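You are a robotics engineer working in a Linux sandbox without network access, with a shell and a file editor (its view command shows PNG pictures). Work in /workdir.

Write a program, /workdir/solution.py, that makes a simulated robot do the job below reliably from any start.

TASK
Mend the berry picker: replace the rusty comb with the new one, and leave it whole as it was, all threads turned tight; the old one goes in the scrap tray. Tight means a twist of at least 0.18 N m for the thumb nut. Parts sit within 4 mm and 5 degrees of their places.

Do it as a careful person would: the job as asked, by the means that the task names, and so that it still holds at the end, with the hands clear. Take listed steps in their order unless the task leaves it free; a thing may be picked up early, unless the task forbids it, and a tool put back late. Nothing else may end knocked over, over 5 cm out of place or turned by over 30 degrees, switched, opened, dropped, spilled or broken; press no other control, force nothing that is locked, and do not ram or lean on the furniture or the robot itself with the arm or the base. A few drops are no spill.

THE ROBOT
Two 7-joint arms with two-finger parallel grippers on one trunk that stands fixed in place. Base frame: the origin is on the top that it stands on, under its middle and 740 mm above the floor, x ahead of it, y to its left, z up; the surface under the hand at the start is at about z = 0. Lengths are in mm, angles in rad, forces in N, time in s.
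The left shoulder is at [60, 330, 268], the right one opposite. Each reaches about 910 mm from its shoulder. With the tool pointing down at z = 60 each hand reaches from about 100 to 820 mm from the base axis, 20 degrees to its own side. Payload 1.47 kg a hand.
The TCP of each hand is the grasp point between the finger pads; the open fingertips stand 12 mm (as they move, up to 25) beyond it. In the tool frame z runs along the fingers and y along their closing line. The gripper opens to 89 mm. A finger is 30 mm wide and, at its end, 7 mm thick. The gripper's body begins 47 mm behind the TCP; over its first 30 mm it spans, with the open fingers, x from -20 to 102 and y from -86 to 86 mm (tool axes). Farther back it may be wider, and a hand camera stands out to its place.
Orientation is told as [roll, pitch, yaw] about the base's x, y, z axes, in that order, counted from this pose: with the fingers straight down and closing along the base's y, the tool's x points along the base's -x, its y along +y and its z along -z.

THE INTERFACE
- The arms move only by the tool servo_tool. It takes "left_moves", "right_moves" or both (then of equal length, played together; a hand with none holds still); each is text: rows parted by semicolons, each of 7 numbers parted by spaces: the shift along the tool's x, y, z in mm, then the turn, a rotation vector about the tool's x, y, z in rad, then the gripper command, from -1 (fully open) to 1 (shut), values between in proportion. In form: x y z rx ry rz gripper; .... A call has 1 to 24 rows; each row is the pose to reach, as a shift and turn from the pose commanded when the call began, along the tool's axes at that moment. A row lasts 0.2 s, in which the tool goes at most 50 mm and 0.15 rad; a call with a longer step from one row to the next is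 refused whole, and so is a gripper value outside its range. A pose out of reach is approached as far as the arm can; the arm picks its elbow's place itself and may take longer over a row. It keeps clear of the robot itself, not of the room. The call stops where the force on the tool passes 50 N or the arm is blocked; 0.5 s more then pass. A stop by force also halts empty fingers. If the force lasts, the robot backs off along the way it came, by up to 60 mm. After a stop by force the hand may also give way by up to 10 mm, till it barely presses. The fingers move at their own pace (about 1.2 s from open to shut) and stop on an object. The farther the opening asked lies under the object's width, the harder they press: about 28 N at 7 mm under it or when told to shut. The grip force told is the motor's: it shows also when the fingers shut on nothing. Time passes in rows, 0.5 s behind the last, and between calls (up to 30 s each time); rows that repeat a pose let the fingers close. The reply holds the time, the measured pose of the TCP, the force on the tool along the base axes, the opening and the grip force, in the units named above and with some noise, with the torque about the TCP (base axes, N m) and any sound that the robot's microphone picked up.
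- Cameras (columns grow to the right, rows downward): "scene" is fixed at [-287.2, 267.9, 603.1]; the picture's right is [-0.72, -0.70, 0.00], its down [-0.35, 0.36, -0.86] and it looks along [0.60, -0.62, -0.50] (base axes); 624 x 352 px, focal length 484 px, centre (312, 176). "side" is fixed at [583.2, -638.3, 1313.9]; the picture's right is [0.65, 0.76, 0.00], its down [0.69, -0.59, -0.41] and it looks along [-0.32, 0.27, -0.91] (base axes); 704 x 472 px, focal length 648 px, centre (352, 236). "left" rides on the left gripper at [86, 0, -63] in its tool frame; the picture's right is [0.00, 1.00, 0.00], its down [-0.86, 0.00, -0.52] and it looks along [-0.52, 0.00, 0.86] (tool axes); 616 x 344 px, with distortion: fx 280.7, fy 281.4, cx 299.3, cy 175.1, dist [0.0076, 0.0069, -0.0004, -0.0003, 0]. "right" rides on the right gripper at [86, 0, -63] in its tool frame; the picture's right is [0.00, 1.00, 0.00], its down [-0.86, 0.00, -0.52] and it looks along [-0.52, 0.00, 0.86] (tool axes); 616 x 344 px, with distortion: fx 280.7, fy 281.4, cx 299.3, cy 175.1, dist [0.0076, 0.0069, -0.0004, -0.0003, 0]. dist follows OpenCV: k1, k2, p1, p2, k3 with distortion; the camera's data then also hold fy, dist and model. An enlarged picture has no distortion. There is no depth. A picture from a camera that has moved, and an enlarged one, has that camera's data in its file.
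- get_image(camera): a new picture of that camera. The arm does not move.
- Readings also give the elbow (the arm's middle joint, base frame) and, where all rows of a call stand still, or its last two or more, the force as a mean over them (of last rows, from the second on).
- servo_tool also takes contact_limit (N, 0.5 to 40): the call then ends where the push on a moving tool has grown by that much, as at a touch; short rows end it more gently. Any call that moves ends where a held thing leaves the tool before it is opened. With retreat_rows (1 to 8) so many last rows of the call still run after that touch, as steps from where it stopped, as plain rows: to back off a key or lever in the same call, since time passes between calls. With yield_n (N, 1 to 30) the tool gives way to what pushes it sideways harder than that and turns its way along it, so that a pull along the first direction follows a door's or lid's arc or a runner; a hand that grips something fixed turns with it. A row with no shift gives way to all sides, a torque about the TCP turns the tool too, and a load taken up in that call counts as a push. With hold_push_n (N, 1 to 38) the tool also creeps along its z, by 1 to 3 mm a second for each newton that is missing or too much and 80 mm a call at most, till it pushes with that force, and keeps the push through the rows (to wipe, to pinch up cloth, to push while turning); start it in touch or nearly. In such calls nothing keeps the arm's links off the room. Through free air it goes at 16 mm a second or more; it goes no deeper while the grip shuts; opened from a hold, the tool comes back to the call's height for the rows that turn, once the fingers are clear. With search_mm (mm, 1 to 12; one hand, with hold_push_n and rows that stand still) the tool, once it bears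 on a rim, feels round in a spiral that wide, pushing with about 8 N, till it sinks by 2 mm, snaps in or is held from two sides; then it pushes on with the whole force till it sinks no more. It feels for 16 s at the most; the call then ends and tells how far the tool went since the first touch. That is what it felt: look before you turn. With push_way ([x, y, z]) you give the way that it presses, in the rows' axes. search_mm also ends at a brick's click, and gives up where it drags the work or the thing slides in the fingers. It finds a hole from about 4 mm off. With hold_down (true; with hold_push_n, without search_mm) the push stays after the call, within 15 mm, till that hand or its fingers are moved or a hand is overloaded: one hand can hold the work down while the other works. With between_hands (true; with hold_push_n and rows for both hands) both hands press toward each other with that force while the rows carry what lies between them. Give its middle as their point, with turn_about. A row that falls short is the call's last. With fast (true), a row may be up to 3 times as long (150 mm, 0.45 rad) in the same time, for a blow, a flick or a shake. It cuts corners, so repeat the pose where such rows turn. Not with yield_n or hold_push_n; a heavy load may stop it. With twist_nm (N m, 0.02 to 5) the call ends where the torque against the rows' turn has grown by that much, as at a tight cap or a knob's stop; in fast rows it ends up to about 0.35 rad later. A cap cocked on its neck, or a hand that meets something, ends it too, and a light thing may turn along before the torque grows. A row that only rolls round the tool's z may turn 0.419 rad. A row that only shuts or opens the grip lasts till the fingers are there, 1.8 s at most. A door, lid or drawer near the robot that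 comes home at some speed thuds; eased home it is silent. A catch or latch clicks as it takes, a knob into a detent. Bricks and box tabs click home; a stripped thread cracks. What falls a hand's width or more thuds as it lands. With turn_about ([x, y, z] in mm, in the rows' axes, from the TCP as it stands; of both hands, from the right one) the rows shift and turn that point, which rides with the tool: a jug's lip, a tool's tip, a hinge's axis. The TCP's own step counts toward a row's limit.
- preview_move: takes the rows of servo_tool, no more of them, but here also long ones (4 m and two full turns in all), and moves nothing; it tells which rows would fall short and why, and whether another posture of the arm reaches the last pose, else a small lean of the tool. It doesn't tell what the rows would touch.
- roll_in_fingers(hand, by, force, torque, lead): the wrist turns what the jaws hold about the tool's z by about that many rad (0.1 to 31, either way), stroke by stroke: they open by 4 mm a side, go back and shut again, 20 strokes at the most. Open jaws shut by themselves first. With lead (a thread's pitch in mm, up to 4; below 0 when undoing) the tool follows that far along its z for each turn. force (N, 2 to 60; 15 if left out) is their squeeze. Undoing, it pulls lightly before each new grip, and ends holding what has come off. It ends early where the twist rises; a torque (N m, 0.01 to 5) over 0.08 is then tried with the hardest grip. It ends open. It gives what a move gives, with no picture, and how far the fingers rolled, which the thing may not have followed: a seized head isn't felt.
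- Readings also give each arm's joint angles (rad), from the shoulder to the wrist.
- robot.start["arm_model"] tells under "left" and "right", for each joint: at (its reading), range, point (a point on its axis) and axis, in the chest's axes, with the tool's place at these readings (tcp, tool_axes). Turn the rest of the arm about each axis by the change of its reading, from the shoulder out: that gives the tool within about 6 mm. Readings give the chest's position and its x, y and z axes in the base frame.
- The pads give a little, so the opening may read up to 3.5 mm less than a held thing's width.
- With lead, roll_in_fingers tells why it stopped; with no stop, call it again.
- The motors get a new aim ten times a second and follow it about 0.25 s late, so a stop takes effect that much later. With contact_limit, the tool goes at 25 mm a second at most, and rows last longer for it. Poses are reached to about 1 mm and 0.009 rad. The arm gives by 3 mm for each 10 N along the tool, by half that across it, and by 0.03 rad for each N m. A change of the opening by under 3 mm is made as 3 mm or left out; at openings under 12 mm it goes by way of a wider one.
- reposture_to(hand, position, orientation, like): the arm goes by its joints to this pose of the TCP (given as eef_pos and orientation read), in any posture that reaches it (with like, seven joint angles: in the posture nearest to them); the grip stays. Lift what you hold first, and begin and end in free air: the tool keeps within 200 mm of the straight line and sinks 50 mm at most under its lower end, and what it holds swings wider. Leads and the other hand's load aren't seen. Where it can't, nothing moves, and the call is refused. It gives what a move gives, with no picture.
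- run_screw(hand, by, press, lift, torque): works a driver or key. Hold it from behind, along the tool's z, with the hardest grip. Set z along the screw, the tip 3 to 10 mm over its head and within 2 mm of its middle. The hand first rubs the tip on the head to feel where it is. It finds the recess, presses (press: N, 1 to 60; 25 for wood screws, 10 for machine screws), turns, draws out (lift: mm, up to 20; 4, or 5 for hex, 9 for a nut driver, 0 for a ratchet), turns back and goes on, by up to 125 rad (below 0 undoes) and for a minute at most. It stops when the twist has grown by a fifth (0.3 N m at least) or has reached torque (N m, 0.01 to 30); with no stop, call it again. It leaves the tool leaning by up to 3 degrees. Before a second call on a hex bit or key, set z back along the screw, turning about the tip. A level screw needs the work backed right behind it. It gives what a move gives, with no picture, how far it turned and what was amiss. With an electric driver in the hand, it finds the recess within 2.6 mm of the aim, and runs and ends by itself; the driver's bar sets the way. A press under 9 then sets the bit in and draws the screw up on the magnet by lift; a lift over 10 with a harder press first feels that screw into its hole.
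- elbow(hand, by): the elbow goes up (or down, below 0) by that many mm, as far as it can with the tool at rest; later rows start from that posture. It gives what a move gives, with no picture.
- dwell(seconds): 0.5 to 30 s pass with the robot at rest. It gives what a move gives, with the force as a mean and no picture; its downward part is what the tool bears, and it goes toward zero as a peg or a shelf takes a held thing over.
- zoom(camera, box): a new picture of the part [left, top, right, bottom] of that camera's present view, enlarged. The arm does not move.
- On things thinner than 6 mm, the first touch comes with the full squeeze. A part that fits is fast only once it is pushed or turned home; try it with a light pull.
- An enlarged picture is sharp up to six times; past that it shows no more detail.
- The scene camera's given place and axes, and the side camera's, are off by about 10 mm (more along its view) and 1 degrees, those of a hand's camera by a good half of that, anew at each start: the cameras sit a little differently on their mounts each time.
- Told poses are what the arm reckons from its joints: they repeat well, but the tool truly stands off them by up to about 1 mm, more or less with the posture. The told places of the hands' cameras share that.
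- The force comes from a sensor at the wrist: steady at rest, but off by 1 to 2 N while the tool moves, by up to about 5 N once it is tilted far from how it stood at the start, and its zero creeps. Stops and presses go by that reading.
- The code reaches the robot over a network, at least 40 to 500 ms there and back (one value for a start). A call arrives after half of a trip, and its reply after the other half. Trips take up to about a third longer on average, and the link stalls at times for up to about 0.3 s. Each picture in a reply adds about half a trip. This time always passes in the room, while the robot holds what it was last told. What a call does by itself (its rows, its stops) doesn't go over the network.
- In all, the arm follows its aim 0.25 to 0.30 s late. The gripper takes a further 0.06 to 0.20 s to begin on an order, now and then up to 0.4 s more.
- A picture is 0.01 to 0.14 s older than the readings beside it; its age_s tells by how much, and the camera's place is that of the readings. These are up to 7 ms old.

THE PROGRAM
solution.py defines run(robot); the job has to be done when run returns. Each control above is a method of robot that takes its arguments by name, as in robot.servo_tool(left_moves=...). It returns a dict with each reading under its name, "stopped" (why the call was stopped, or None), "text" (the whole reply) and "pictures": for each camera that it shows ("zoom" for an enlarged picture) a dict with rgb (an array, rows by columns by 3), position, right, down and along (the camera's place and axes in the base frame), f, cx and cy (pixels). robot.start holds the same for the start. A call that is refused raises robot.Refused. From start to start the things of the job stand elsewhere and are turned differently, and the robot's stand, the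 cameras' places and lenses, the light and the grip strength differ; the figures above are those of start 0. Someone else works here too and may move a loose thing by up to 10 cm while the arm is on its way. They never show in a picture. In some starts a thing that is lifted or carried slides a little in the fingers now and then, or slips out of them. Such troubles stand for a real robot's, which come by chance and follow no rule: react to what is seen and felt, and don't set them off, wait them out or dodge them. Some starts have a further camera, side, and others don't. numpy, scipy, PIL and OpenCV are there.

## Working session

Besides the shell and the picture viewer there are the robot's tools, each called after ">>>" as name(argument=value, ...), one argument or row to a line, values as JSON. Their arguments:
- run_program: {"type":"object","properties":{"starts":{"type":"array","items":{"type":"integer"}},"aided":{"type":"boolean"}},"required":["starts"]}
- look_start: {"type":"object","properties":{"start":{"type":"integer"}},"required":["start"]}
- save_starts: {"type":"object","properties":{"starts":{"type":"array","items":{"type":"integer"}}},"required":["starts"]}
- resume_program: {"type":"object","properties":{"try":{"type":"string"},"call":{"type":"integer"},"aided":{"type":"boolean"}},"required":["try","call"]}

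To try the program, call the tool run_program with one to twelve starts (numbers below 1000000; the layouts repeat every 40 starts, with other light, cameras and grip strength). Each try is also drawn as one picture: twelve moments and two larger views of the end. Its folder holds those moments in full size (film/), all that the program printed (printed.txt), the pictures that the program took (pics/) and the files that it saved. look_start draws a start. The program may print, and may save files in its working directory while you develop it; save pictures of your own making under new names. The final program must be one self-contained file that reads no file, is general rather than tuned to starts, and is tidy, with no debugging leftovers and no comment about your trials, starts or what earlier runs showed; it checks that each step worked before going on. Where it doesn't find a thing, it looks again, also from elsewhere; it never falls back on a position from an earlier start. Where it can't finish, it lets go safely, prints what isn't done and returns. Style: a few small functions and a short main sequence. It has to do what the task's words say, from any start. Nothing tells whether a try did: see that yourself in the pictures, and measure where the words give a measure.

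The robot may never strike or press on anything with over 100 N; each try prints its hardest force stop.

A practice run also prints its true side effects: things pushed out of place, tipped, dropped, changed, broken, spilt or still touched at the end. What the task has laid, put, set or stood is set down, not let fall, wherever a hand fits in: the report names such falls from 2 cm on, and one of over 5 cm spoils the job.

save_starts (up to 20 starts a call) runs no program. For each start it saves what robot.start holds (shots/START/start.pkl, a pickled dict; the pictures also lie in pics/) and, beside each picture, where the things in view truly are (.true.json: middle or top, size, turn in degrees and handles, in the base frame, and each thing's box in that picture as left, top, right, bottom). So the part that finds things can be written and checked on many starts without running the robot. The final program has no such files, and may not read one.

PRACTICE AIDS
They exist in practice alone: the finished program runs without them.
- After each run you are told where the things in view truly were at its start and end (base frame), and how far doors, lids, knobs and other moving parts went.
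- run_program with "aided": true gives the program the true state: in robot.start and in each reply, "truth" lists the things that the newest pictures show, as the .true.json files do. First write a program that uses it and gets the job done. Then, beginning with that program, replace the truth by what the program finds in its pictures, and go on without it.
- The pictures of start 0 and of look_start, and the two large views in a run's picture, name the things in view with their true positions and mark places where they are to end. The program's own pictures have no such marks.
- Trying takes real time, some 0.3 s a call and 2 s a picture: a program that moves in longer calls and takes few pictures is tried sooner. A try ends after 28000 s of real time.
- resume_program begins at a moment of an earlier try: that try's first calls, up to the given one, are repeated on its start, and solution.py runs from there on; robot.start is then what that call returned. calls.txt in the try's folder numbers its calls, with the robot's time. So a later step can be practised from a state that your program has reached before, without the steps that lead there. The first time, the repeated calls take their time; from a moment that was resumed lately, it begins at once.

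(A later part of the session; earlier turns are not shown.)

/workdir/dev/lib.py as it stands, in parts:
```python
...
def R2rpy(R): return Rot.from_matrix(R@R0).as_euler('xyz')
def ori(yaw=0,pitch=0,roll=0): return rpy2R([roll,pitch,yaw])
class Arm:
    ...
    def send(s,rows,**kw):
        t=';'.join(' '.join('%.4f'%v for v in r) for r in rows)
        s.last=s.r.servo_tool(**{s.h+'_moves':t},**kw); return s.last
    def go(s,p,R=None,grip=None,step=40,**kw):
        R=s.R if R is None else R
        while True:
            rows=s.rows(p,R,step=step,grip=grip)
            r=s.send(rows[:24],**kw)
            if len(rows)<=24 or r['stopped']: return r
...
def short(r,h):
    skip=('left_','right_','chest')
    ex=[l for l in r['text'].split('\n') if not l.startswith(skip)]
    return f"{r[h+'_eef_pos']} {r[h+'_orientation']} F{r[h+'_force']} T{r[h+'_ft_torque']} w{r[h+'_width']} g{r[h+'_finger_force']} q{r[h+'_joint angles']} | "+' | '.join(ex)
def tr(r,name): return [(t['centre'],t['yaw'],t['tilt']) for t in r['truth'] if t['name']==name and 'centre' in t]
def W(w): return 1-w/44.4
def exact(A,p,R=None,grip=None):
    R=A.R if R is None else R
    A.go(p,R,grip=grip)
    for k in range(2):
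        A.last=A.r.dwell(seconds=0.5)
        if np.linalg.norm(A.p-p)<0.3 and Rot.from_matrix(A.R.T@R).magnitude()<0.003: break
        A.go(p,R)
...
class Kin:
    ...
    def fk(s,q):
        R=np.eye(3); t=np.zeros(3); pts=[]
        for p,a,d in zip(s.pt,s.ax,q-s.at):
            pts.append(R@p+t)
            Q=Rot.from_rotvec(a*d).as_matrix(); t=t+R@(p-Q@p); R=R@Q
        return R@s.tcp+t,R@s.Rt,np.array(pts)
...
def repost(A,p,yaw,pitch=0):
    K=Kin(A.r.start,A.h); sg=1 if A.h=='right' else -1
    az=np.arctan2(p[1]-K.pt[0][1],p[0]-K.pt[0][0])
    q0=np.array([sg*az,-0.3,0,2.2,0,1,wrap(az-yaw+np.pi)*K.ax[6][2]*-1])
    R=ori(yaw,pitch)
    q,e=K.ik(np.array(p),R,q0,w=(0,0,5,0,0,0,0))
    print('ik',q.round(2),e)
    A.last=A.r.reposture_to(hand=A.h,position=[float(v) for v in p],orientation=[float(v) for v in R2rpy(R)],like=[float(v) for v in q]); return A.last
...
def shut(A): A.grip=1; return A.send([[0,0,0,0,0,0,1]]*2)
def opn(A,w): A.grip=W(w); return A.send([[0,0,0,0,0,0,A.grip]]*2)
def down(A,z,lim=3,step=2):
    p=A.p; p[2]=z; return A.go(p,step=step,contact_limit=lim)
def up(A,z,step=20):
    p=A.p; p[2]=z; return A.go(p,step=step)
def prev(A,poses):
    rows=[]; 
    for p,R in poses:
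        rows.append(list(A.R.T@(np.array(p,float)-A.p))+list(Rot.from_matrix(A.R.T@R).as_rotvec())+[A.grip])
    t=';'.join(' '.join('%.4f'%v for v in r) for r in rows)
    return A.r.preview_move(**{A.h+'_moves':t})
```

View /workdir/runs/011_start22/film.png

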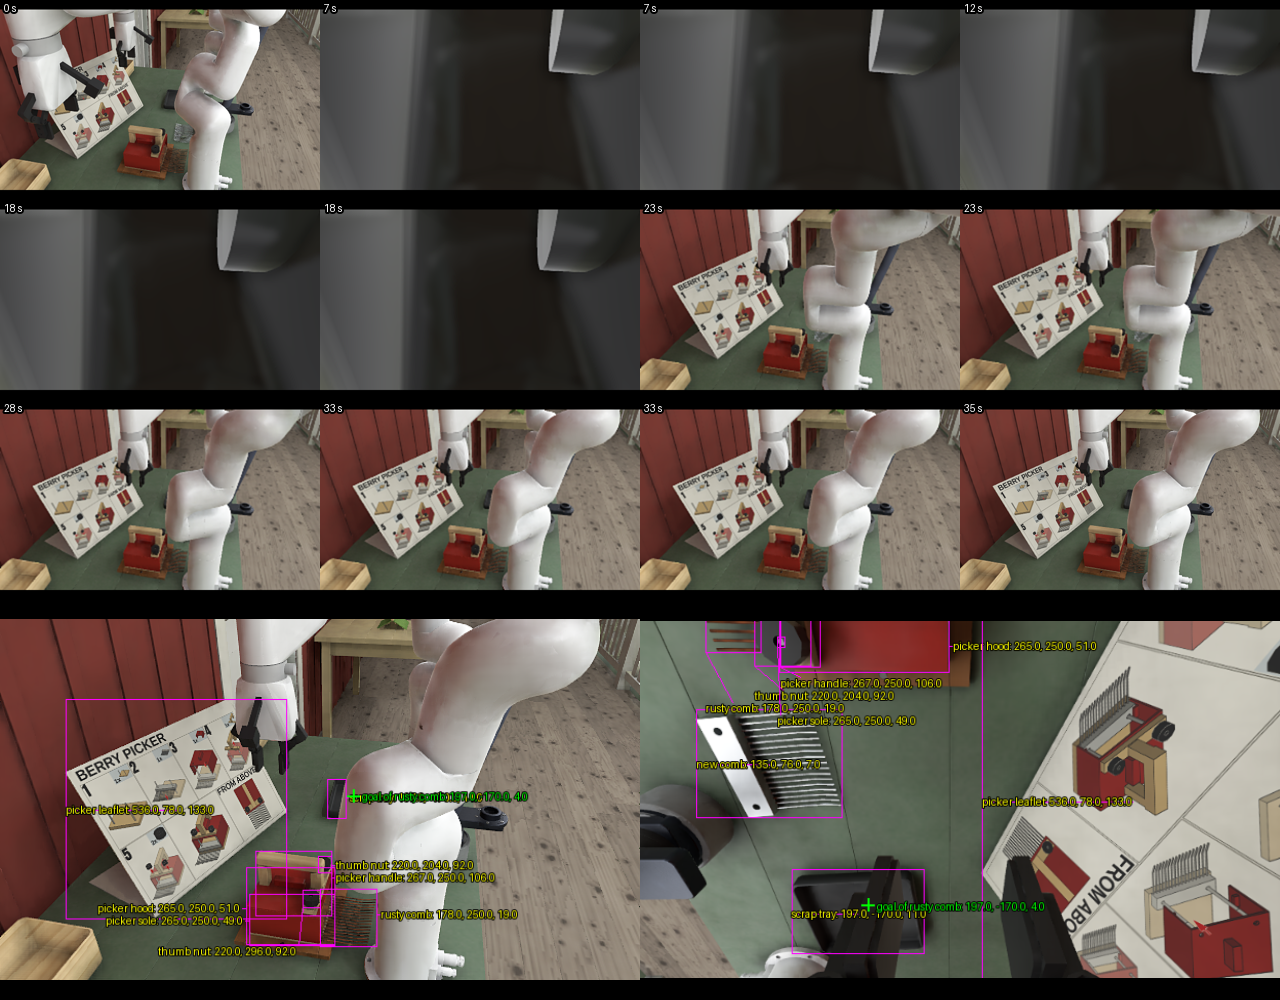

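```bash
cd /workdir; cat >> dev/lib.py <<'E'
PARK={'left':[1.55,-0.4,-2.6,1.45,0,1.3,1.0],'right':[-1.55,0.4,0.5,1.45,0,1.3,-1.0]}
def park(A):
    K=Kin(A.r.start,A.h); q=np.array(PARK[A.h]); p,R,_=K.fk(q); print('park',p,R2rpy(R))
    A.last=A.r.reposture_to(hand=A.h,position=[float(v) for v in p],orientation=[float(v) for v in R2rpy(R)],like=[float(v) for v in q]); return A.last
E
cat dev/lib.py > solution.py; cat >> solution.py <<'E'
import time,re
def run(robot):
    L=Arm(robot,'left'); Rr=Arm(robot,'right')
    sx,sy=tr(robot.start,'picker hood')[0][0][:2]
    up(L,400); r=L.go([350,600,400]); print(short(r,'left')); r=park(L); print(short(r,'left'))
    Rr.last=r; up(Rr,380); r=repost(Rr,[300,-100,330],-1.57); Rr.go([330,sy-120,260],grip=W(38))
    def T(name,x,y,z,yaw,hi=230,A=Rr):
        r=prev(A,[([x,y,hi],ori(yaw)),([x,y,(z+hi)/2],ori(yaw)),([x,y,z],ori(yaw))]); print('  ',name,r['text'].replace('right hand would fall short:','')[:200])
    for dy in(46,):
        for yaw in(-1.57-.63,-1.57+.63): T('nut %d %.1f'%(dy,yaw),sx-45,sy+dy,110,yaw)
    T('hood',sx,sy,100,0); T('comb',sx-45,sy,40,-1.57); T('comb2',sx-45,sy,40,1.57); T('hi',sx,sy,100,0,300)
    for yaw in(0,-0.6,-1.57,-2.5,-3.14,-3.8): T('cal %.1f'%yaw,sx-45,sy,180,yaw,200)
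    Rr.go([330,-350,400]); r=park(Rr); print(short(r,'right'))
    L.last=r; r=repost(L,[330,300,380],1.0); print(short(r,'left'))
    r=L.go([300,0,300]); print(short(r,'left'))
    for x,y in [(208,-305),(184,-273),(213,-335),(246,-350),(150,-250),(93,72),(89,103),(131,71)]:
        for yaw in (0,1.57,3.1,-1.0):
            T('%d %d %.1f'%(x,y,yaw),x,y,27,yaw,150,L)
E
```

```text
(no output)
```

>>> run_program(
  starts=[22],
  aided=true,
)

```text
start 22: the program ran to its end; ended at 46 s after 54 calls; force stops 0; side effects: none; picture: runs/012_start22/film.png
truly, at the start (base frame, mm): new comb middle [135.0, 76.0, 7.0], turned 95.0 degrees; picker hood middle [265.0, 250.0, 51.0], turned -90.0 degrees; picker handle middle [267.0, 250.0, 106.0], turned -90.0 degrees; thumb nut middle [220.0, 296.0, 92.0], turned -90.0 degrees; thumb nut middle [220.0, 204.0, 92.0], turned -90.0 degrees; rusty comb middle [178.0, 250.0, 19.0], turned -90.0 degrees; scrap tray top [197.0, -170.0, 4.0], turned -86.0 degrees; picker leaflet middle [536.0, 78.0, 133.0], turned -109.0 degrees; picker sole middle [265.0, 250.0, 49.0], turned -90.0 degrees; scrap tray middle [197.0, -170.0, 11.0], turned -86.0 degrees; berry punnet middle [620.0, 550.0, 35.0], turned -90.0 degrees
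truly, at the end (base frame, mm): new comb middle [135.0, 76.0, 7.0], turned 95.0 degrees; picker hood middle [265.0, 250.0, 51.0], turned -90.0 degrees; picker handle middle [267.0, 250.0, 106.0], turned -90.0 degrees; thumb nut middle [220.0, 296.0, 92.0], turned -90.0 degrees; thumb nut middle [220.0, 204.0, 92.0], turned -90.0 degrees; rusty comb middle [178.0, 250.0, 19.0], turned -90.0 degrees; scrap tray top [197.0, -170.0, 4.0], turned -86.0 degrees; picker leaflet middle [536.0, 78.0, 133.0], turned -109.0 degrees; scrap tray middle [197.0, -170.0, 11.0], turned -86.0 degrees; picker sole middle [265.0, 250.0, 49.0], turned -90.0 degrees
here; it does with the tool turned by [-0
   213 -335 1.6 left hand would fall short: row 1, 2, 3 (row 1: the arm would meet the other arm; short by 78.0 mm and 0.122 rad; no clear posture reaches the last pose from here; it does with the tool turned by [-0.
   213 -335 3.1 left hand would fall short: row 1, 2, 3 (row 1: the arm would meet the other arm; short by 126.0 mm and 0.698 rad; no clear posture reaches the last pose from here; it does with the tool turned by [-0
   213 -335 -1.0 left hand would fall short: row 1, 2, 3 (row 1: the arm would meet the other arm; short by 109.0 mm and 0.593 rad; no clear posture reaches the last pose from here; it does with the tool turned by [-0
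   246 -350 0.0 left hand would fall short: row 1, 2, 3 (row 1: the arm would meet the other arm; short by 129.0 mm and 0.332 rad; another posture of the arm reaches the last pose)
   246 -350 1.6 left hand would fall short: row 1, 2, 3 (row 1: the arm would meet the other arm; short by 75.0 mm and 0.105 rad; another posture of the arm reaches the last pose)
   246 -350 3.1 left hand would fall short: row 1, 2, 3 (row 1: the arm would meet the other arm; short by 47.0 mm and 0.262 rad; no clear posture reaches the last pose from here; it does with the tool turned by [-0.
   246 -350 -1.0 every row is in reach
   150 -250 0.0 left hand would fall short: row 1, 2, 3 (row 1: the arm would meet the other arm; short by 57.0 mm and 0.175 rad; no clear posture reaches the last pose from here)
   150 -250 1.6 left hand would fall short: row 1, 2, 3 (row 1: the arm would meet the other arm; short by 101.0 mm and 0.175 rad; no clear posture reaches the last pose from here; it does with the tool turned by [-0
   150 -250 3.1 left hand would fall short: row 1, 2, 3 (row 1: the arm would meet the other arm; short by 74.0 mm and 0.471 rad; no clear posture reaches the last pose from here)
   150 -250 -1.0 left hand would fall short: row 1, 2, 3 (row 1: the arm would meet the other arm; short by 70.0 mm and 0.419 rad; no clear posture reaches the last pose from here)
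   93 72 0.0 every row is in reach
   93 72 1.6 every row is in reach
   93 72 3.1 every row is in reach
   93 72 -1.0 every row is in reach
   89 103 0.0 every row is in reach
   89 103 1.6 every row is in reach
   89 103 3.1 every row is in reach
   89 103 -1.0 every row is in reach
   131 71 0.0 every row is in reach
   131 71 1.6 every row is in reach
   131 71 3.1 every row is in reach
   131 71 -1.0 every row is in reach
```

```bash
cd /workdir; cat runs/012*/printed.txt | sed 's/left hand would fall short//; s/(1 is at the shoulder)//' | cut -c1-190
```

```text
[351.0, 599.7, 400.1] [0.002, 0.0, -0.002] F[-0.1, -0.1, 0.1] T[0.01, -0.02, 0.0] w88.8 g0.1 q[-0.806, -0.248, 0.049, 1.805, 0.01, 1.585, 2.382] | time_s: 3.2 | left joints allow a turn abou
park [331.58085604 850.79185227 280.72463834] [ 0.14682501 -0.14615297 -1.06240007]
[332.5, 850.6, 280.9] [0.147, -0.148, -1.065] F[0.1, 0.3, 0.3] T[-0.02, 0.01, -0.01] w88.8 g0.1 q[1.48, -0.424, -2.501, 1.443, -0.047, 1.306, 1.028] | time_s: 7.2
ik [ 0.76 -0.5  -0.    2.22 -0.    1.42 -0.81] 2.9131531902001276e-13
   nut 46 -2.2 every row is in reach
   nut 46 -0.9 every row is in reach
   hood every row is in reach
   comb every row is in reach
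   comb2 every row is in reach
   hi every row is in reach
   cal 0.0 every row is in reach
   cal -0.6  row 1, 2, 3 (row 1: the arm would meet the other arm; short by 5.0 mm and 0.017 rad; no clear posture reaches the last pose from here; it does with the tool turned by [-0.052, 0
   cal -1.6 every row is in reach
   cal -2.5 every row is in reach
   cal -3.1 every row is in reach
   cal -3.8 every row is in reach
park [ 333.51532699 -849.53837443  276.34159451] [-0.07204897  0.17720773  3.04781798]
[333.3, -849.9, 276.6] [-0.075, 0.176, 3.049] F[0.0, 0.0, 0.0] T[0.0, 0.0, 0.0] w38.0 g0.0 q[-1.511, 0.396, 0.45, 1.443, 0.021, 1.306, -1.014] | time_s: 26.3
ik [ 0.11 -0.67  0.    2.19  0.    1.63 -2.03] 5.802294818183417e-13
[330.0, 300.1, 380.0] [0.0, -0.002, 0.998] F[0.1, -0.1, 0.1] T[0.02, 0.01, 0.01] w88.8 g0.0 q[0.119, -0.674, -0.003, 2.187, -0.005, 1.628, -2.026] | time_s: 31.6
[300.5, -1.4, 300.1] [0.002, -0.004, 0.998] F[-0.2, -0.5, -0.1] T[0.06, -0.03, 0.0] w88.8 g0.1 q[0.258, -0.288, 0.602, 2.073, 0.164, 1.314, -1.346] | time_s: 34.0 | left joints allow a turn 
   208 -305 0.0 : row 1, 2, 3 (row 1: the arm would meet the other arm; short by 84.0 mm and 0.227 rad; no clear posture reaches the last pose from here; it does with the tool turned by [-0.
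   208 -305 1.6 : row 1, 2, 3 (row 1: the arm would meet the other arm; short by 53.0 mm and 0.087 rad; no clear posture reaches the last pose from here; it does with the tool turned by [-0.
   208 -305 3.1 : row 1, 2, 3 (row 1: the arm would meet the other arm; short by 102.0 mm and 0.611 rad; no clear posture reaches the last pose from here; it does with the tool turned by [-0
   208 -305 -1.0 : row 1, 2, 3 (row 1: the arm would meet the other arm; short by 97.0 mm and 0.559 rad; no clear posture reaches the last pose from here; it does with the tool turned by [-0
   184 -273 0.0 : row 1, 2, 3 (row 1: the arm would meet the other arm; short by 44.0 mm and 0.14 rad; no clear posture reaches the last pose from here; it does with the tool turned by [-0.2
   184 -273 1.6 : row 1, 2, 3 (row 1: the arm would meet the other arm; short by 99.0 mm and 0.157 rad; no clear posture reaches the last pose from here; it does with the tool turned by [-0.
   184 -273 3.1 : row 1, 2, 3 (row 1: the arm would meet the other arm; short by 86.0 mm and 0.541 rad; no clear posture reaches the last pose from here; it does with the tool turned by [-0.
   184 -273 -1.0 : row 1, 2, 3 (row 1: the arm would meet the other arm; short by 86.0 mm and 0.524 rad; no clear posture reaches the last pose from here; it does with the tool turned by [-0
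   213 -335 0.0 : row 1, 2, 3 (row 1: the arm would meet the other arm; short by 120.0 mm and 0.314 rad; no clear posture reaches the last pose from here; it does with the tool turned by [-0
   213 -335 1.6 : row 1, 2, 3 (row 1: the arm would meet the other arm; short by 78.0 mm and 0.122 rad; no clear posture reaches the last pose from here; it does with the tool turned by [-0.
   213 -335 3.1 : row 1, 2, 3 (row 1: the arm would meet the other arm; short by 126.0 mm and 0.698 rad; no clear posture reaches the last pose from here; it does with the tool turned by [-0
   213 -335 -1.0 : row 1, 2, 3 (row 1: the arm would meet the other arm; short by 109.0 mm and 0.593 rad; no clear posture reaches the last pose from here; it does with the tool turned by [-
   246 -350 0.0 : row 1, 2, 3 (row 1: the arm would meet the other arm; short by 129.0 mm and 0.332 rad; another posture of the arm reaches the last pose)
   246 -350 1.6 : row 1, 2, 3 (row 1: the arm would meet the other arm; short by 75.0 mm and 0.105 rad; another posture of the arm reaches the last pose)
   246 -350 3.1 : row 1, 2, 3 (row 1: the arm would meet the other arm; short by 47.0 mm and 0.262 rad; no clear posture reaches the last pose from here; it does with the tool turned by [-0.
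   246 -350 -1.0 every row is in reach
   150 -250 0.0 : row 1, 2, 3 (row 1: the arm would meet the other arm; short by 57.0 mm and 0.175 rad; no clear posture reaches the last pose from here)
   150 -250 1.6 : row 1, 2, 3 (row 1: the arm would meet the other arm; short by 101.0 mm and 0.175 rad; no clear posture reaches the last pose from here; it does with the tool turned by [-0
   150 -250 3.1 : row 1, 2, 3 (row 1: the arm would meet the other arm; short by 74.0 mm and 0.471 rad; no clear posture reaches the last pose from here)
   150 -250 -1.0 : row 1, 2, 3 (row 1: the arm would meet the other arm; short by 70.0 mm and 0.419 rad; no clear posture reaches the last pose from here)
   93 72 0.0 every row is in reach
   93 72 1.6 every row is in reach
   93 72 3.1 every row is in reach
   93 72 -1.0 every row is in reach
   89 103 0.0 every row is in reach
   89 103 1.6 every row is in reach
   89 103 3.1 every row is in reach
   89 103 -1.0 every row is in reach
   131 71 0.0 every row is in reach
   131 71 1.6 every row is in reach
   131 71 3.1 every row is in reach
   131 71 -1.0 every row is in reach
```

```bash
cd /workdir; sed -i "s/^PARK=.*/PARK={'left':[1.55,-0.35,-2.6,1.3,0,1.5,1.0],'right':[1.55,-0.35,-2.6,1.3,0,1.5,1.0]}/" dev/lib.py
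cat dev/lib.py > solution.py; cat >> solution.py <<'E'
import time,re
from scipy.optimize import least_squares
def run(robot):
    L=Arm(robot,'left'); Rr=Arm(robot,'right')
    up(Rr,400); r=Rr.go([350,-600,400]); r=park(Rr); print(short(r,'right'))
    L.last=r; up(L,380); r=repost(L,[330,50,380],1.57); print(short(r,'left'))
    r=L.go([300,-150,300],grip=W(50)); print(short(r,'left'))
    def T(name,x,y,z,yaw,hi=230,A=Rr):
        r=prev(A,[([x,y,hi],ori(yaw)),([x,y,(z+hi)/2],ori(yaw)),([x,y,z],ori(yaw))]); 
        t=r['text']; m=re.search(r'\(row \d: (.*?); short by (\S+)',t); print('  ',name,'ok' if 'every' in t else (m.group(1)[-12:],m.group(2),'alt' if 'another' in t else ''),end=';')
    for x,y in [(208,-305),(184,-273),(213,-335),(246,-350),(216,-327),(259,-342),(210,-237),(170,-100)]:
        print(x,y,end=' ')
        for yaw in (-0.8,0,0.8,1.57,2.4,3.1,3.9,4.6):
            T('%.1f'%(yaw),x,y,27,yaw,100,L)
        print()
E
```

```text
(no output)
```

>>> run_program(
  starts=[8],
  aided=true,
)

```text
start 8: the program ran to its end; ended at 25 s after 70 calls; force stops 0; side effects: none; picture: runs/013_start8/film.png
truly, at the start (base frame, mm): new comb middle [218.0, -264.0, 7.0], turned 166.0 degrees; picker hood middle [215.0, -100.0, 51.0], turned -90.0 degrees; picker handle middle [217.0, -100.0, 106.0], turned -90.0 degrees; thumb nut middle [170.0, -54.0, 92.0], turned -90.0 degrees; thumb nut middle [170.0, -146.0, 92.0], turned -90.0 degrees; rusty comb middle [128.0, -100.0, 19.0], turned -90.0 degrees; scrap tray top [95.0, -514.0, 4.0], turned -123.0 degrees; picker leaflet middle [445.0, -312.0, 133.0], turned -82.0 degrees; berry punnet middle [570.0, -700.0, 35.0], turned -90.0 degrees; picker sole middle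 [215.0, -100.0, 49.0], turned -90.0 degrees; scrap tray middle [95.0, -514.0, 11.0], turned -123.0 degrees; berry punnet middle [570.0, 200.0, 35.0], turned -90.0 degrees
truly, at the end (base frame, mm): new comb middle [218.0, -264.0, 7.0], turned 166.0 degrees; picker hood middle [215.0, -100.0, 51.0], turned -90.0 degrees; picker handle middle [217.0, -100.0, 106.0], turned -90.0 degrees; thumb nut middle [170.0, -54.0, 92.0], turned -90.0 degrees; thumb nut middle [170.0, -146.0, 92.0], turned -90.0 degrees; rusty comb middle [128.0, -100.0, 19.0], turned -90.0 degrees; scrap tray top [95.0, -514.0, 4.0], turned -123.0 degrees; picker leaflet middle [445.0, -312.0, 133.0], turned -82.0 degrees; picker sole middle [215.0, -100.0, 49.0], turned -90.0 degrees; berry punnet middle [570.0, -700.0, 35.0], turned -90.0 degrees
park [ 315.49560036 -837.35074933  353.14413176] [-0.12864763 -0.1288376   1.06941402]
[316.0, -837.1, 352.9] [-0.127, -0.129, 1.066] F[0.2, -0.3, 0.2] T[0.04, 0.02, 0.01] w88.8 g0.0 q[1.473, -0.37, -2.491, 1.3, -0.045, 1.501, 1.031] | time_s: 7.6
ik [ 0.8  -0.29  0.    1.9  -0.    1.53 -0.77] 9.598101679289719e-14
[329.7, 50.0, 379.4] [-0.002, 0.0, 1.573] F[0.0, -0.2, 0.0] T[0.04, 0.01, 0.0] w88.8 g0.1 q[0.787, -0.288, 0.014, 1.904, 0.003, 1.525, -0.77] | time_s: 11.9
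[300.3, -149.4, 301.9] [0.0, 0.0, 1.571] F[0.1, 0.0, -0.1] T[-0.01, 0.03, 0.0] w50.1 g0.0 q[0.918, 0.201, 0.215, 1.587, -0.044, 1.358, -0.435] | time_s: 14.6 | left joints allow a turn about the tool's z of: [2.618, -3.491]
208 -305    -0.8 ok;   0.0 ('he other arm', '41.0', '');   0.8 ok;   1.6 ("robot's body", '21.0', '');   2.4 ok;   3.1 ok;   3.9 ok;   4.6 ("robot's body", '18.0', '');
184 -273    -0.8 ("robot's body", '5.0', '');   0.0 ('he other arm', '51.0', '');   0.8 ('he other arm', '30.0', '');   1.6 ("robot's body", '23.0', '');   2.4 ("robot's body", '7.0', '');   3.1 ok;   3.9 ok;   4.6 ok;
213 -335    -0.8 ok;   0.0 ('he other arm', '45.0', '');   0.8 ok;   1.6 ("robot's body", '20.0', '');   2.4 ok;   3.1 ok;   3.9 ok;   4.6 ("robot's body", '20.0', '');
246 -350    -0.8 ok;   0.0 ok;   0.8 ok;   1.6 ok;   2.4 ok;   3.1 ok;   3.9 ok;   4.6 ok;
216 -327    -0.8 ok;   0.0 ('he other arm', '38.0', '');   0.8 ok;   1.6 ("robot's body", '17.0', '');   2.4 ok;   3.1 ok;   3.9 ok;   4.6 ("robot's body", '17.0', '');
259 -342    -0.8 ok;   0.0 ok;   0.8 ok;   1.6 ok;   2.4 ok;   3.1 ok;   3.9 ok;   4.6 ok;
210 -237    -0.8 ok;   0.0 ok;   0.8 ("robot's body", '18.0', '');   1.6 ok;   2.4 ok;   3.1 ok;   3.9 ok;   4.6 ok;
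170 -100    -0.8 ok;   0.0 ok;   0.8 ok;   1.6 ok;   2.4 ok;   3.1 ok;   3.9 ok;   4.6 ok;
```

```bash
cd /workdir
cat dev/lib.py > solution.py; cat >> solution.py <<'E'
import time
def run(robot):
    L=Arm(robot,'left'); Rr=Arm(robot,'right')
    L.last=robot.dwell(seconds=0.5); L.grip=W(37)
    P=lambda s:print(s,short(L.last,'left').split(' q[')[0],L.last['stopped'])
    def TT():
        q=robot.get_image(camera='side'); print('   ',tr(q,'thumb nut'),tr(q,'picker sole'))
    exact(L,[169.5,-54.2,117],ori(1.5708-.628)); shut(L); P('shut')
    for dx in (1.2,2.0,3.0):
        up(L,130,5); exact(L,[169.5+dx,-54.2,128]); down(L,114,lim=3,step=1); P('down %.1f'%dx); TT()
    r=L.send([[0,0,0,0,0,0,1]]*2,hold_push_n=8,search_mm=4); print(short(r,'left')); TT()
    up(L,130,5); exact(L,[169.5,-54.2,128]); down(L,114,lim=2,step=1); P('down'); TT()
    opn(L,36); exact(L,[169.5,-54.2,117],ori(1.5708+.628))
    o=W(36)
    for k in range(14):
        rows=[]
        for s in range(3):
            z=0.2*s
            rows+=[[0,0,z,0,0,0,1]]+[[0,0,z+0.2*j/3,0,0,0.4188*j,1] for j in (1,2,3)]+[[0,0,z+0.2,0,0,1.2564,o]]+[[0,0,z+0.2,0,0,0.4188*j,o] for j in (2,1,0)]
        r=L.send(rows,twist_nm=0.12); P('on %d'%k); TT()
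        if r['stopped']: break
    print(r['text'])
    L.last=robot.dwell(seconds=0.5); P('rest')
    for k in range(10):
        L.send([[0,0,0,0,0,0.03*j,1] for j in (1,2,2,2)]); P('more'); TT()
        if abs(L.last['left_ft_torque'][2])>0.5: break
    opn(L,36); P('open'); TT()
E
```

```text
(no output)
```

>>> resume_program(
  try="runs/008_start0",
  call=165,
  aided=true,
)

```text
start 0: the program ran to its end; ended at 522 s after 89 calls; force stops 0; side effects: none; picture: runs/014_start0/film.png
truly, at the start (base frame, mm): new comb middle [307.0, -287.0, 7.0], turned -89.0 degrees; picker hood middle [215.0, -100.0, 51.0], turned -90.0 degrees; picker handle middle [217.0, -100.0, 106.0], turned -90.0 degrees; thumb nut middle [170.0, -54.0, 92.0], turned -90.0 degrees; thumb nut middle [170.0, -146.0, 92.0], turned -90.0 degrees; rusty comb middle [128.0, -100.0, 19.0], turned -90.0 degrees; scrap tray top [222.0, -539.0, 4.0], turned -76.0 degrees; picker leaflet middle [541.0, -199.0, 133.0], turned -86.0 degrees; berry punnet middle [570.0, 200.0, 35.0], turned -90.0 degrees; scrap tray middle [222.0, -539.0, 11.0], turned -76.0 degrees; picker sole middle [215.0, -100.0, 49.0], turned -90.0 degrees; berry punnet middle [570.0, -700.0, 35.0], turned -90.0 degrees
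truly, at the end (base frame, mm): new comb middle [307.0, -287.0, 7.0], turned -89.0 degrees; picker hood middle [214.0, -100.0, 51.0], turned -90.0 degrees; picker handle middle [216.0, -100.0, 106.0], turned -90.0 degrees; thumb nut middle [170.0, -54.0, 92.0], turned 43.0 degrees; thumb nut middle [169.0, -146.0, 92.0], turned -90.0 degrees; rusty comb middle [128.0, -100.0, 19.0], turned -90.0 degrees; scrap tray top [222.0, -539.0, 4.0], turned -76.0 degrees; picker sole middle [214.0, -100.0, 49.0], turned -90.0 degrees; scrap tray middle [222.0, -539.0, 11.0], turned -76.0 degrees; picker leaflet middle [541.0, -199.0, 133.0], turned -86.0 degrees; berry punnet middle [570.0, -700.0, 35.0], turned -90.0 degrees
commanded pose is now the measured one
rest [169.8, -54.9, 110.2] [0.002, 0.004, 1.791] F[1.6, -0.5, -0.7] T[-0.07, -0.04, -0.03] w28.8 g27.6 None
more [169.7, -54.9, 110.2] [0.002, 0.004, 1.735] F[0.2, 0.0, -0.3] T[-0.03, 0.0, 0.07] w28.8 g27.9 None
    [([169.0, -54.0, 92.0], 59.0, 0), ([170.0, -146.0, 92.0], -89.0, 0)] [([215.0, -100.0, 49.0], -89.0, 0)]
more [169.7, -54.9, 110.2] [0.002, 0.003, 1.676] F[-0.5, 0.0, -0.6] T[-0.01, -0.03, 0.07] w28.8 g28.0 None
    [([169.0, -54.0, 92.0], 56.0, 0), ([170.0, -146.0, 92.0], -89.0, 0)] [([215.0, -100.0, 49.0], -89.0, 0)]
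more [169.7, -54.9, 110.2] [0.002, 0.003, 1.614] F[-0.4, 0.4, -0.4] T[-0.03, -0.04, 0.11] w28.8 g28.3 None
    [([169.0, -54.0, 92.0], 53.0, 0), ([170.0, -146.0, 92.0], -89.0, 0)] [([215.0, -100.0, 49.0], -89.0, 0)]
more [169.9, -54.8, 110.2] [0.002, 0.004, 1.555] F[0.3, 0.6, -0.5] T[-0.05, -0.03, 0.11] w28.8 g27.8 None
    [([170.0, -54.0, 92.0], 49.0, 0), ([170.0, -146.0, 92.0], -90.0, 0)] [([215.0, -100.0, 49.0], -90.0, 0)]
more [170.0, -54.7, 110.2] [0.002, 0.003, 1.494] F[-0.4, 0.2, -0.3] T[0.0, -0.08, 0.13] w28.8 g28.1 None
    [([170.0, -54.0, 92.0], 46.0, 0), ([169.0, -146.0, 92.0], -90.0, 0)] [([214.0, -101.0, 49.0], -90.0, 0)]
more [170.0, -54.6, 110.2] [0.002, 0.003, 1.438] F[-0.4, 0.6, -0.6] T[-0.04, 0.0, 0.14] w28.8 g27.6 None
    [([170.0, -54.0, 92.0], 44.0, 0), ([169.0, -146.0, 92.0], -90.0, 0)] [([214.0, -101.0, 49.0], -90.0, 0)]
more [170.1, -54.4, 109.9] [0.002, 0.004, 1.374] F[-0.3, 0.8, -0.6] T[-0.07, -0.04, 0.1] w28.4 g27.9 None
    [([170.0, -54.0, 92.0], 43.0, 0), ([169.0, -146.0, 92.0], -90.0, 0)] [([215.0, -100.0, 49.0], -90.0, 0)]
more [170.1, -54.5, 110.5] [0.002, 0.0, 1.311] F[0.3, -0.4, -2.0] T[0.04, -0.05, 0.05] w28.1 g28.3 None
    [([170.0, -54.0, 93.0], 43.0, 0), ([169.0, -146.0, 93.0], -90.0, 0)] [([215.0, -100.0, 49.0], -91.0, 0)]
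more [170.2, -55.0, 111.0] [-0.002, 0.003, 1.253] F[0.5, 0.1, -0.8] T[-0.11, 0.0, 0.07] w27.5 g27.9 None
    [([170.0, -55.0, 94.0], 43.0, 1), ([169.0, -147.0, 93.0], -91.0, 1)] [([215.0, -100.0, 49.0], -91.0, 1)]
more [169.2, -54.9, 110.2] [0.0, 0.004, 1.189] F[0.3, 0.0, -1.2] T[0.01, 0.01, 0.04] w27.2 g27.7 None
    [([169.0, -54.0, 93.0], 43.0, 1), ([169.0, -146.0, 93.0], -90.0, 1)] [([214.0, -100.0, 49.0], -90.0, 1)]
open [169.2, -54.8, 111.2] [0.0, 0.004, 1.189] F[-0.2, 0.4, -0.6] T[-0.05, -0.02, 0.0] w36.0 g0.0 None
    [([170.0, -54.0, 92.0], 43.0, 0), ([169.0, -146.0, 92.0], -90.0, 0)] [([214.0, -100.0, 49.0], -90.0, 0)]
```

```bash
cd /workdir; cat runs/014*/printed.txt | grep -v '^right\|^chest' | cut -c1-420
```

```text
shut [169.0, -54.6, 117.0] [-0.007, -0.002, 0.937] F[0.1, 0.1, -0.4] T[0.01, 0.04, -0.01] w28.4 g28.1 None
down 1.2 [171.2, -54.0, 124.3] [-0.007, -0.004, 0.937] F[-0.2, 0.2, -0.3] T[-0.01, -0.01, -0.01] w28.4 g27.8 stopped in row 6 (left hand): the force on the tool changed by as much as was asked; the commanded pose now lies on the row's line, as far along as the tool got
    [([171.0, -54.0, 106.0], 62.0, 0), ([170.0, -146.0, 92.0], -89.0, 0)] [([215.0, -100.0, 49.0], -89.0, 0)]
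down 2.0 [171.6, -54.7, 124.3] [-0.007, -0.003, 0.937] F[-0.1, 0.2, 0.0] T[0.0, 0.01, 0.0] w28.4 g28.0 stopped in row 6 (left hand): the force on the tool changed by as much as was asked; the commanded pose now lies on the row's line, as far along as the tool got
    [([172.0, -55.0, 106.0], 62.0, 0), ([170.0, -146.0, 92.0], -89.0, 0)] [([215.0, -100.0, 49.0], -89.0, 0)]
down 3.0 [172.8, -54.1, 124.2] [-0.007, -0.003, 0.937] F[0.2, 0.2, 0.0] T[0.01, 0.05, 0.0] w28.4 g27.2 stopped in row 6 (left hand): the force on the tool changed by as much as was asked; the commanded pose now lies on the row's line, as far along as the tool got
    [([173.0, -54.0, 106.0], 63.0, 0), ([170.0, -146.0, 92.0], -89.0, 0)] [([215.0, -100.0, 49.0], -89.0, 0)]
[168.9, -52.8, 116.7] [-0.005, 0.004, 0.934] F[0.1, -0.6, 0.3] T[0.02, -0.03, -0.02] w28.4 g27.8 q[0.73, -0.08, 0.564, 2.47, 0.065, 0.735, -0.963] | time_s: 373.4 | left joints allow a turn about the tool's z of: [2.094, -4.014] | the left tool went since the first touch: [-4.2, 2.4, -7.4] | stopped in row 2 (left hand): it sank and bears again, or is held from two sides; the commanded pose is now the measured one
    [([169.0, -53.0, 98.0], 63.0, 0), ([169.0, -145.0, 92.0], -90.0, 0)] [([214.0, -99.0, 49.0], -90.0, 0)]
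down [169.9, -53.8, 123.8] [-0.005, 0.005, 0.934] F[-0.7, 0.3, -0.3] T[0.03, -0.01, -0.01] w28.4 g28.0 stopped in row 6 (left hand): the force on the tool changed by as much as was asked; the commanded pose now lies on the row's line, as far along as the tool got
    [([170.0, -54.0, 106.0], 63.0, 0), ([169.0, -145.0, 92.0], -90.0, 0)] [([214.0, -99.0, 49.0], -90.0, 0)]
on 0 [169.7, -54.8, 116.3] [0.0, 0.005, 2.206] F[-0.1, 0.1, -0.7] T[0.0, 0.0, -0.01] w35.6 g0.0 None
    [([169.0, -54.0, 98.0], -138.0, 0), ([169.0, -146.0, 92.0], -90.0, 0)] [([214.0, -100.0, 49.0], -90.0, 0)]
on 1 [169.4, -54.8, 115.2] [0.002, 0.003, 2.209] F[0.1, 0.2, -0.7] T[-0.01, 0.03, -0.01] w36.0 g0.1 None
    [([169.0, -55.0, 97.0], 11.0, 0), ([169.0, -147.0, 92.0], -90.0, 0)] [([214.0, -100.0, 49.0], -90.0, 0)]
on 2 [170.1, -55.0, 114.6] [0.004, 0.005, 2.208] F[-0.2, 0.2, -0.8] T[-0.03, -0.02, 0.0] w36.0 g0.0 None
    [([169.0, -55.0, 97.0], 166.0, 0), ([169.0, -147.0, 92.0], -90.0, 0)] [([214.0, -101.0, 49.0], -90.0, 0)]
on 3 [170.0, -54.9, 114.3] [0.002, 0.0, 2.208] F[-0.1, 0.3, -0.6] T[-0.04, -0.01, -0.01] w36.4 g0.0 None
    [([169.0, -54.0, 96.0], -44.0, 0), ([169.0, -146.0, 92.0], -90.0, 0)] [([214.0, -100.0, 49.0], -90.0, 0)]
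on 4 [169.7, -54.6, 113.6] [0.0, 0.005, 2.21] F[-0.3, 0.2, -0.9] T[-0.04, -0.03, -0.01] w35.6 g0.1 None
    [([169.0, -55.0, 96.0], 103.0, 0), ([169.0, -147.0, 92.0], -90.0, 0)] [([214.0, -101.0, 49.0], -90.0, 0)]
on 5 [169.4, -54.5, 112.8] [0.0, 0.005, 2.203] F[-0.3, 0.2, -0.6] T[-0.02, -0.05, -0.01] w36.0 g0.1 None
    [([169.0, -54.0, 95.0], -107.0, 0), ([169.0, -146.0, 92.0], -90.0, 0)] [([214.0, -100.0, 49.0], -90.0, 0)]
on 6 [169.7, -54.1, 112.2] [0.005, 0.005, 2.208] F[0.2, 0.8, -0.7] T[-0.08, 0.03, -0.01] w35.6 g0.1 None
    [([169.0, -54.0, 94.0], 52.0, 0), ([169.0, -146.0, 92.0], -90.0, 0)] [([214.0, -100.0, 49.0], -90.0, 0)]
on 7 [169.9, -54.9, 111.7] [0.002, 0.004, 2.208] F[-0.2, 0.3, -0.6] T[-0.04, -0.02, -0.01] w36.4 g0.1 None
    [([169.0, -54.0, 94.0], -141.0, 0), ([169.0, -146.0, 92.0], -90.0, 0)] [([214.0, -100.0, 49.0], -90.0, 0)]
on 8 [169.4, -54.9, 111.0] [0.002, 0.005, 2.208] F[-0.2, 0.0, -0.6] T[-0.01, -0.03, -0.01] w35.6 g0.0 None
    [([169.0, -54.0, 93.0], 7.0, 0), ([169.0, -146.0, 92.0], -90.0, 0)] [([214.0, -100.0, 49.0], -90.0, 0)]
on 9 [169.6, -54.6, 110.1] [0.0, 0.004, 2.202] F[-0.4, 0.6, -0.5] T[-0.09, -0.05, 0.0] w36.4 g0.0 None
    [([169.0, -54.0, 93.0], 156.0, 0), ([169.0, -146.0, 92.0], -90.0, 0)] [([214.0, -100.0, 49.0], -90.0, 0)]
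on 10 [169.8, -54.9, 110.2] [0.002, 0.004, 1.791] F[1.2, -0.1, -0.5] T[-0.01, -0.05, -0.06] w28.8 g28.2 stopped in row 12 (left hand): the torque grew by the amount asked; the commanded pose is now the measured one
    [([169.0, -54.0, 92.0], 63.0, 0), ([170.0, -146.0, 92.0], -89.0, 0)] [([215.0, -100.0, 49.0], -89.0, 0)]
time_s: 494.5
left_eef_pos: [169.8, -54.9, 110.2]
left_orientation: [0.002, 0.004, 1.791]
left_force: [1.2, -0.1, -0.5]
left_ft_torque: [-0.01, -0.05, -0.06]
left_width: 28.8
left_finger_force: 28.2
left_joint angles: [0.665, -0.054, 0.628, 2.464, 0.051, 0.719, -0.096]
left_elbow: [61.9, 289.0, 563.0]
left joints allow a turn about the tool's z of: [2.967, -3.142]
stopped in row 12 (left hand): the torque grew by the amount asked; the commanded pose is now the measured one
rest [169.8, -54.9, 110.2] [0.002, 0.004, 1.791] F[1.6, -0.5, -0.7] T[-0.07, -0.04, -0.03] w28.8 g27.6 None
more [169.7, -54.9, 110.2] [0.002, 0.004, 1.735] F[0.2, 0.0, -0.3] T[-0.03, 0.0, 0.07] w28.8 g27.9 None
    [([169.0, -54.0, 92.0], 59.0, 0), ([170.0, -146.0, 92.0], -89.0, 0)] [([215.0, -100.0, 49.0], -89.0, 0)]
more [169.7, -54.9, 110.2] [0.002, 0.003, 1.676] F[-0.5, 0.0, -0.6] T[-0.01, -0.03, 0.07] w28.8 g28.0 None
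    [([169.0, -54.0, 92.0], 56.0, 0), ([170.0, -146.0, 92.0], -89.0, 0)] [([215.0, -100.0, 49.0], -89.0, 0)]
more [169.7, -54.9, 110.2] [0.002, 0.003, 1.614] F[-0.4, 0.4, -0.4] T[-0.03, -0.04, 0.11] w28.8 g28.3 None
    [([169.0, -54.0, 92.0], 53.0, 0), ([170.0, -146.0, 92.0], -89.0, 0)] [([215.0, -100.0, 49.0], -89.0, 0)]
more [169.9, -54.8, 110.2] [0.002, 0.004, 1.555] F[0.3, 0.6, -0.5] T[-0.05, -0.03, 0.11] w28.8 g27.8 None
    [([170.0, -54.0, 92.0], 49.0, 0), ([170.0, -146.0, 92.0], -90.0, 0)] [([215.0, -100.0, 49.0], -90.0, 0)]
more [170.0, -54.7, 110.2] [0.002, 0.003, 1.494] F[-0.4, 0.2, -0.3] T[0.0, -0.08, 0.13] w28.8 g28.1 None
    [([170.0, -54.0, 92.0], 46.0, 0), ([169.0, -146.0, 92.0], -90.0, 0)] [([214.0, -101.0, 49.0], -90.0, 0)]
more [170.0, -54.6, 110.2] [0.002, 0.003, 1.438] F[-0.4, 0.6, -0.6] T[-0.04, 0.0, 0.14] w28.8 g27.6 None
    [([170.0, -54.0, 92.0], 44.0, 0), ([169.0, -146.0, 92.0], -90.0, 0)] [([214.0, -101.0, 49.0], -90.0, 0)]
more [170.1, -54.4, 109.9] [0.002, 0.004, 1.374] F[-0.3, 0.8, -0.6] T[-0.07, -0.04, 0.1] w28.4 g27.9 None
    [([170.0, -54.0, 92.0], 43.0, 0), ([169.0, -146.0, 92.0], -90.0, 0)] [([215.0, -100.0, 49.0], -90.0, 0)]
more [170.1, -54.5, 110.5] [0.002, 0.0, 1.311] F[0.3, -0.4, -2.0] T[0.04, -0.05, 0.05] w28.1 g28.3 None
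    [([170.0, -54.0, 93.0], 43.0, 0), ([169.0, -146.0, 93.0], -90.0, 0)] [([215.0, -100.0, 49.0], -91.0, 0)]
more [170.2, -55.0, 111.0] [-0.002, 0.003, 1.253] F[0.5, 0.1, -0.8] T[-0.11, 0.0, 0.07] w27.5 g27.9 None
    [([170.0, -55.0, 94.0], 43.0, 1), ([169.0, -147.0, 93.0], -91.0, 1)] [([215.0, -100.0, 49.0], -91.0, 1)]
more [169.2, -54.9, 110.2] [0.0, 0.004, 1.189] F[0.3, 0.0, -1.2] T[0.01, 0.01, 0.04] w27.2 g27.7 None
    [([169.0, -54.0, 93.0], 43.0, 1), ([169.0, -146.0, 93.0], -90.0, 1)] [([214.0, -100.0, 49.0], -90.0, 1)]
open [169.2, -54.8, 111.2] [0.0, 0.004, 1.189] F[-0.2, 0.4, -0.6] T[-0.05, -0.02, 0.0] w36.0 g0.0 None
    [([170.0, -54.0, 92.0], 43.0, 0), ([169.0, -146.0, 92.0], -90.0, 0)] [([214.0, -100.0, 49.0], -90.0, 0)]
```

```bash
cd /workdir; grep -n "" runs/014_start0/calls.txt | sed -n 50,66p | tr '\n' ';'; cat dev/lib.py > solution.py; cat >> solution.py <<'E'
import time
def run(robot):
    L=Arm(robot,'left'); Rr=Arm(robot,'right')
    L.last=robot.dwell(seconds=0.5); L.grip=W(37)
    P=lambda s:print(s,short(L.last,'left').split(' q[')[0],L.last['stopped'])
    def TT():
        q=robot.get_image(camera='side'); print('   ',tr(q,'thumb nut'),tr(q,'picker sole'))
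    for k,(by,tq) in enumerate([(0.8,0.2),(0.8,0.25),(0.8,0.3),(0.8,0.3),(0.8,0.4)]):
        exact(L,[169.7,-54.2,111.5],ori(1.5708+.4),grip=W(36))
        r=L.last=robot.roll_in_fingers(hand='left',by=by,force=30,torque=tq,lead=1.0); print(short(r,'left')); TT()
    exact(L,[169.7,-54.2,111.5],ori(1.5708-.4),grip=W(36)); shut(L)
    for k in range(12):
        L.send([[0,0,0,0,0,-0.04*j,1] for j in (1,2,2,2)]); P('back'); TT()
E
```

```text
50:50 78.8 s get_image;51:51 80.6 s servo_tool;52:52 82.3 s servo_tool;53:53 84.5 s servo_tool;54:54 84.9 s get_image;55:55 86.5 s servo_tool;56:56 88.2 s servo_tool;57:57 90.5 s servo_tool;58:58 90.8 s get_image;59:59 92.6 s servo_tool;60:60 94.3 s servo_tool;61:61 96.3 s servo_tool;62:62 96.7 s get_image;63:63 98.5 s servo_tool;64:64 100.2 s servo_tool;65:65 102.2 s servo_tool;66:66 102.6 s get_image;
```

>>> resume_program(
  try="runs/014_start0",
  call=89,
  aided=true,
)

```text
start 0: the program ran to its end; ended at 260 s after 66 calls; force stops 0; side effects: bp nut0 is still touched; picture: runs/015_start0/film.png
truly, at the start (base frame, mm): new comb middle [307.0, -287.0, 7.0], turned -89.0 degrees; picker hood middle [215.0, -100.0, 51.0], turned -90.0 degrees; picker handle middle [217.0, -100.0, 106.0], turned -90.0 degrees; thumb nut middle [170.0, -54.0, 92.0], turned -90.0 degrees; thumb nut middle [170.0, -146.0, 92.0], turned -90.0 degrees; rusty comb middle [128.0, -100.0, 19.0], turned -90.0 degrees; scrap tray top [222.0, -539.0, 4.0], turned -76.0 degrees; picker leaflet middle [541.0, -199.0, 133.0], turned -86.0 degrees; berry punnet middle [570.0, 200.0, 35.0], turned -90.0 degrees; scrap tray middle [222.0, -539.0, 11.0], turned -76.0 degrees; picker sole middle [215.0, -100.0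, 49.0], turned -90.0 degrees; berry punnet middle [570.0, -700.0, 35.0], turned -90.0 degrees
truly, at the end (base frame, mm): new comb middle [307.0, -287.0, 7.0], turned -89.0 degrees; picker hood middle [214.0, -100.0, 51.0], turned -90.0 degrees; picker handle middle [216.0, -100.0, 106.0], turned -90.0 degrees; thumb nut middle [169.0, -54.0, 96.0], turned -161.0 degrees; thumb nut middle [170.0, -146.0, 92.0], turned -90.0 degrees; rusty comb middle [128.0, -100.0, 19.0], turned -90.0 degrees; scrap tray top [222.0, -539.0, 4.0], turned -76.0 degrees; picker sole middle [214.0, -100.0, 49.0], turned -90.0 degrees; scrap tray middle [222.0, -539.0, 11.0], turned -76.0 degrees; picker leaflet middle [541.0, -199.0, 133.0], turned -86.0 degrees; berry punnet middle [570.0, -700.0, 35.0], turned -90.0 degrees
.5 None
    [([170.0, -54.0, 96.0], 149.0, 0), ([170.0, -146.0, 92.0], -90.0, 0)] [([215.0, -100.0, 49.0], -90.0, 0)]
back [169.9, -54.2, 112.4] [0.005, 0.002, 1.33] F[0.3, -0.1, -0.5] T[0.01, 0.02, -0.01] w28.4 g28.1 None
    [([170.0, -54.0, 96.0], 154.0, 0), ([170.0, -146.0, 92.0], -90.0, 0)] [([215.0, -100.0, 49.0], -90.0, 0)]
back [169.9, -54.2, 112.4] [0.005, 0.002, 1.411] F[0.3, -0.2, -0.6] T[0.03, 0.02, -0.02] w28.4 g27.5 None
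    [([170.0, -54.0, 96.0], 159.0, 0), ([170.0, -146.0, 92.0], -90.0, 0)] [([215.0, -100.0, 49.0], -90.0, 0)]
back [170.0, -54.2, 112.4] [0.005, 0.002, 1.483] F[0.3, -0.2, -0.7] T[0.04, 0.0, -0.02] w28.4 g27.3 None
    [([170.0, -54.0, 96.0], 163.0, 0), ([170.0, -146.0, 92.0], -90.0, 0)] [([215.0, -100.0, 49.0], -90.0, 0)]
back [170.0, -54.2, 112.4] [0.005, 0.002, 1.566] F[0.1, 0.1, -0.4] T[-0.01, 0.0, -0.02] w28.1 g28.3 None
    [([169.0, -54.0, 96.0], 168.0, 0), ([170.0, -146.0, 92.0], -90.0, 0)] [([215.0, -100.0, 49.0], -90.0, 0)]
back [170.0, -54.2, 112.5] [0.005, 0.001, 1.644] F[0.2, -0.3, -0.4] T[0.05, 0.01, -0.02] w28.1 g28.2 None
    [([169.0, -54.0, 96.0], 172.0, 0), ([170.0, -146.0, 92.0], -90.0, 0)] [([214.0, -100.0, 49.0], -90.0, 0)]
back [170.1, -54.2, 112.5] [0.005, 0.002, 1.723] F[0.0, -0.1, -0.4] T[0.04, -0.01, -0.02] w28.1 g28.1 None
    [([169.0, -54.0, 96.0], 176.0, 0), ([170.0, -146.0, 92.0], -90.0, 0)] [([214.0, -100.0, 49.0], -90.0, 0)]
back [170.2, -54.2, 112.5] [0.005, 0.002, 1.805] F[0.0, 0.2, -0.3] T[-0.02, 0.01, -0.01] w28.1 g27.4 None
    [([169.0, -54.0, 96.0], -179.0, 0), ([170.0, -146.0, 92.0], -90.0, 0)] [([214.0, -100.0, 49.0], -90.0, 0)]
back [170.2, -54.2, 112.5] [0.005, 0.002, 1.885] F[0.1, -0.1, -0.5] T[0.01, 0.02, -0.02] w28.1 g28.2 None
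    [([169.0, -54.0, 96.0], -174.0, 0), ([170.0, -146.0, 92.0], -90.0, 0)] [([214.0, -100.0, 49.0], -90.0, 0)]
back [170.3, -54.2, 112.5] [0.005, 0.002, 1.964] F[-0.2, 0.1, -0.4] T[-0.01, -0.02, -0.01] w28.1 g28.1 None
    [([169.0, -54.0, 96.0], -170.0, 0), ([170.0, -146.0, 92.0], -90.0, 0)] [([214.0, -100.0, 49.0], -90.0, 0)]
back [170.3, -54.2, 112.5] [0.005, 0.002, 2.044] F[-0.1, 0.2, -0.5] T[-0.02, -0.03, -0.02] w28.1 g27.9 None
    [([169.0, -54.0, 96.0], -165.0, 0), ([170.0, -146.0, 92.0], -90.0, 0)] [([214.0, -100.0, 49.0], -90.0, 0)]
back [170.3, -54.1, 112.5] [0.003, 0.002, 2.122] F[0.2, 0.3, -0.7] T[-0.04, 0.0, -0.01] w28.1 g27.9 None
    [([169.0, -54.0, 96.0], -161.0, 0), ([170.0, -146.0, 92.0], -90.0, 0)] [([214.0, -100.0, 49.0], -90.0, 0)]
```

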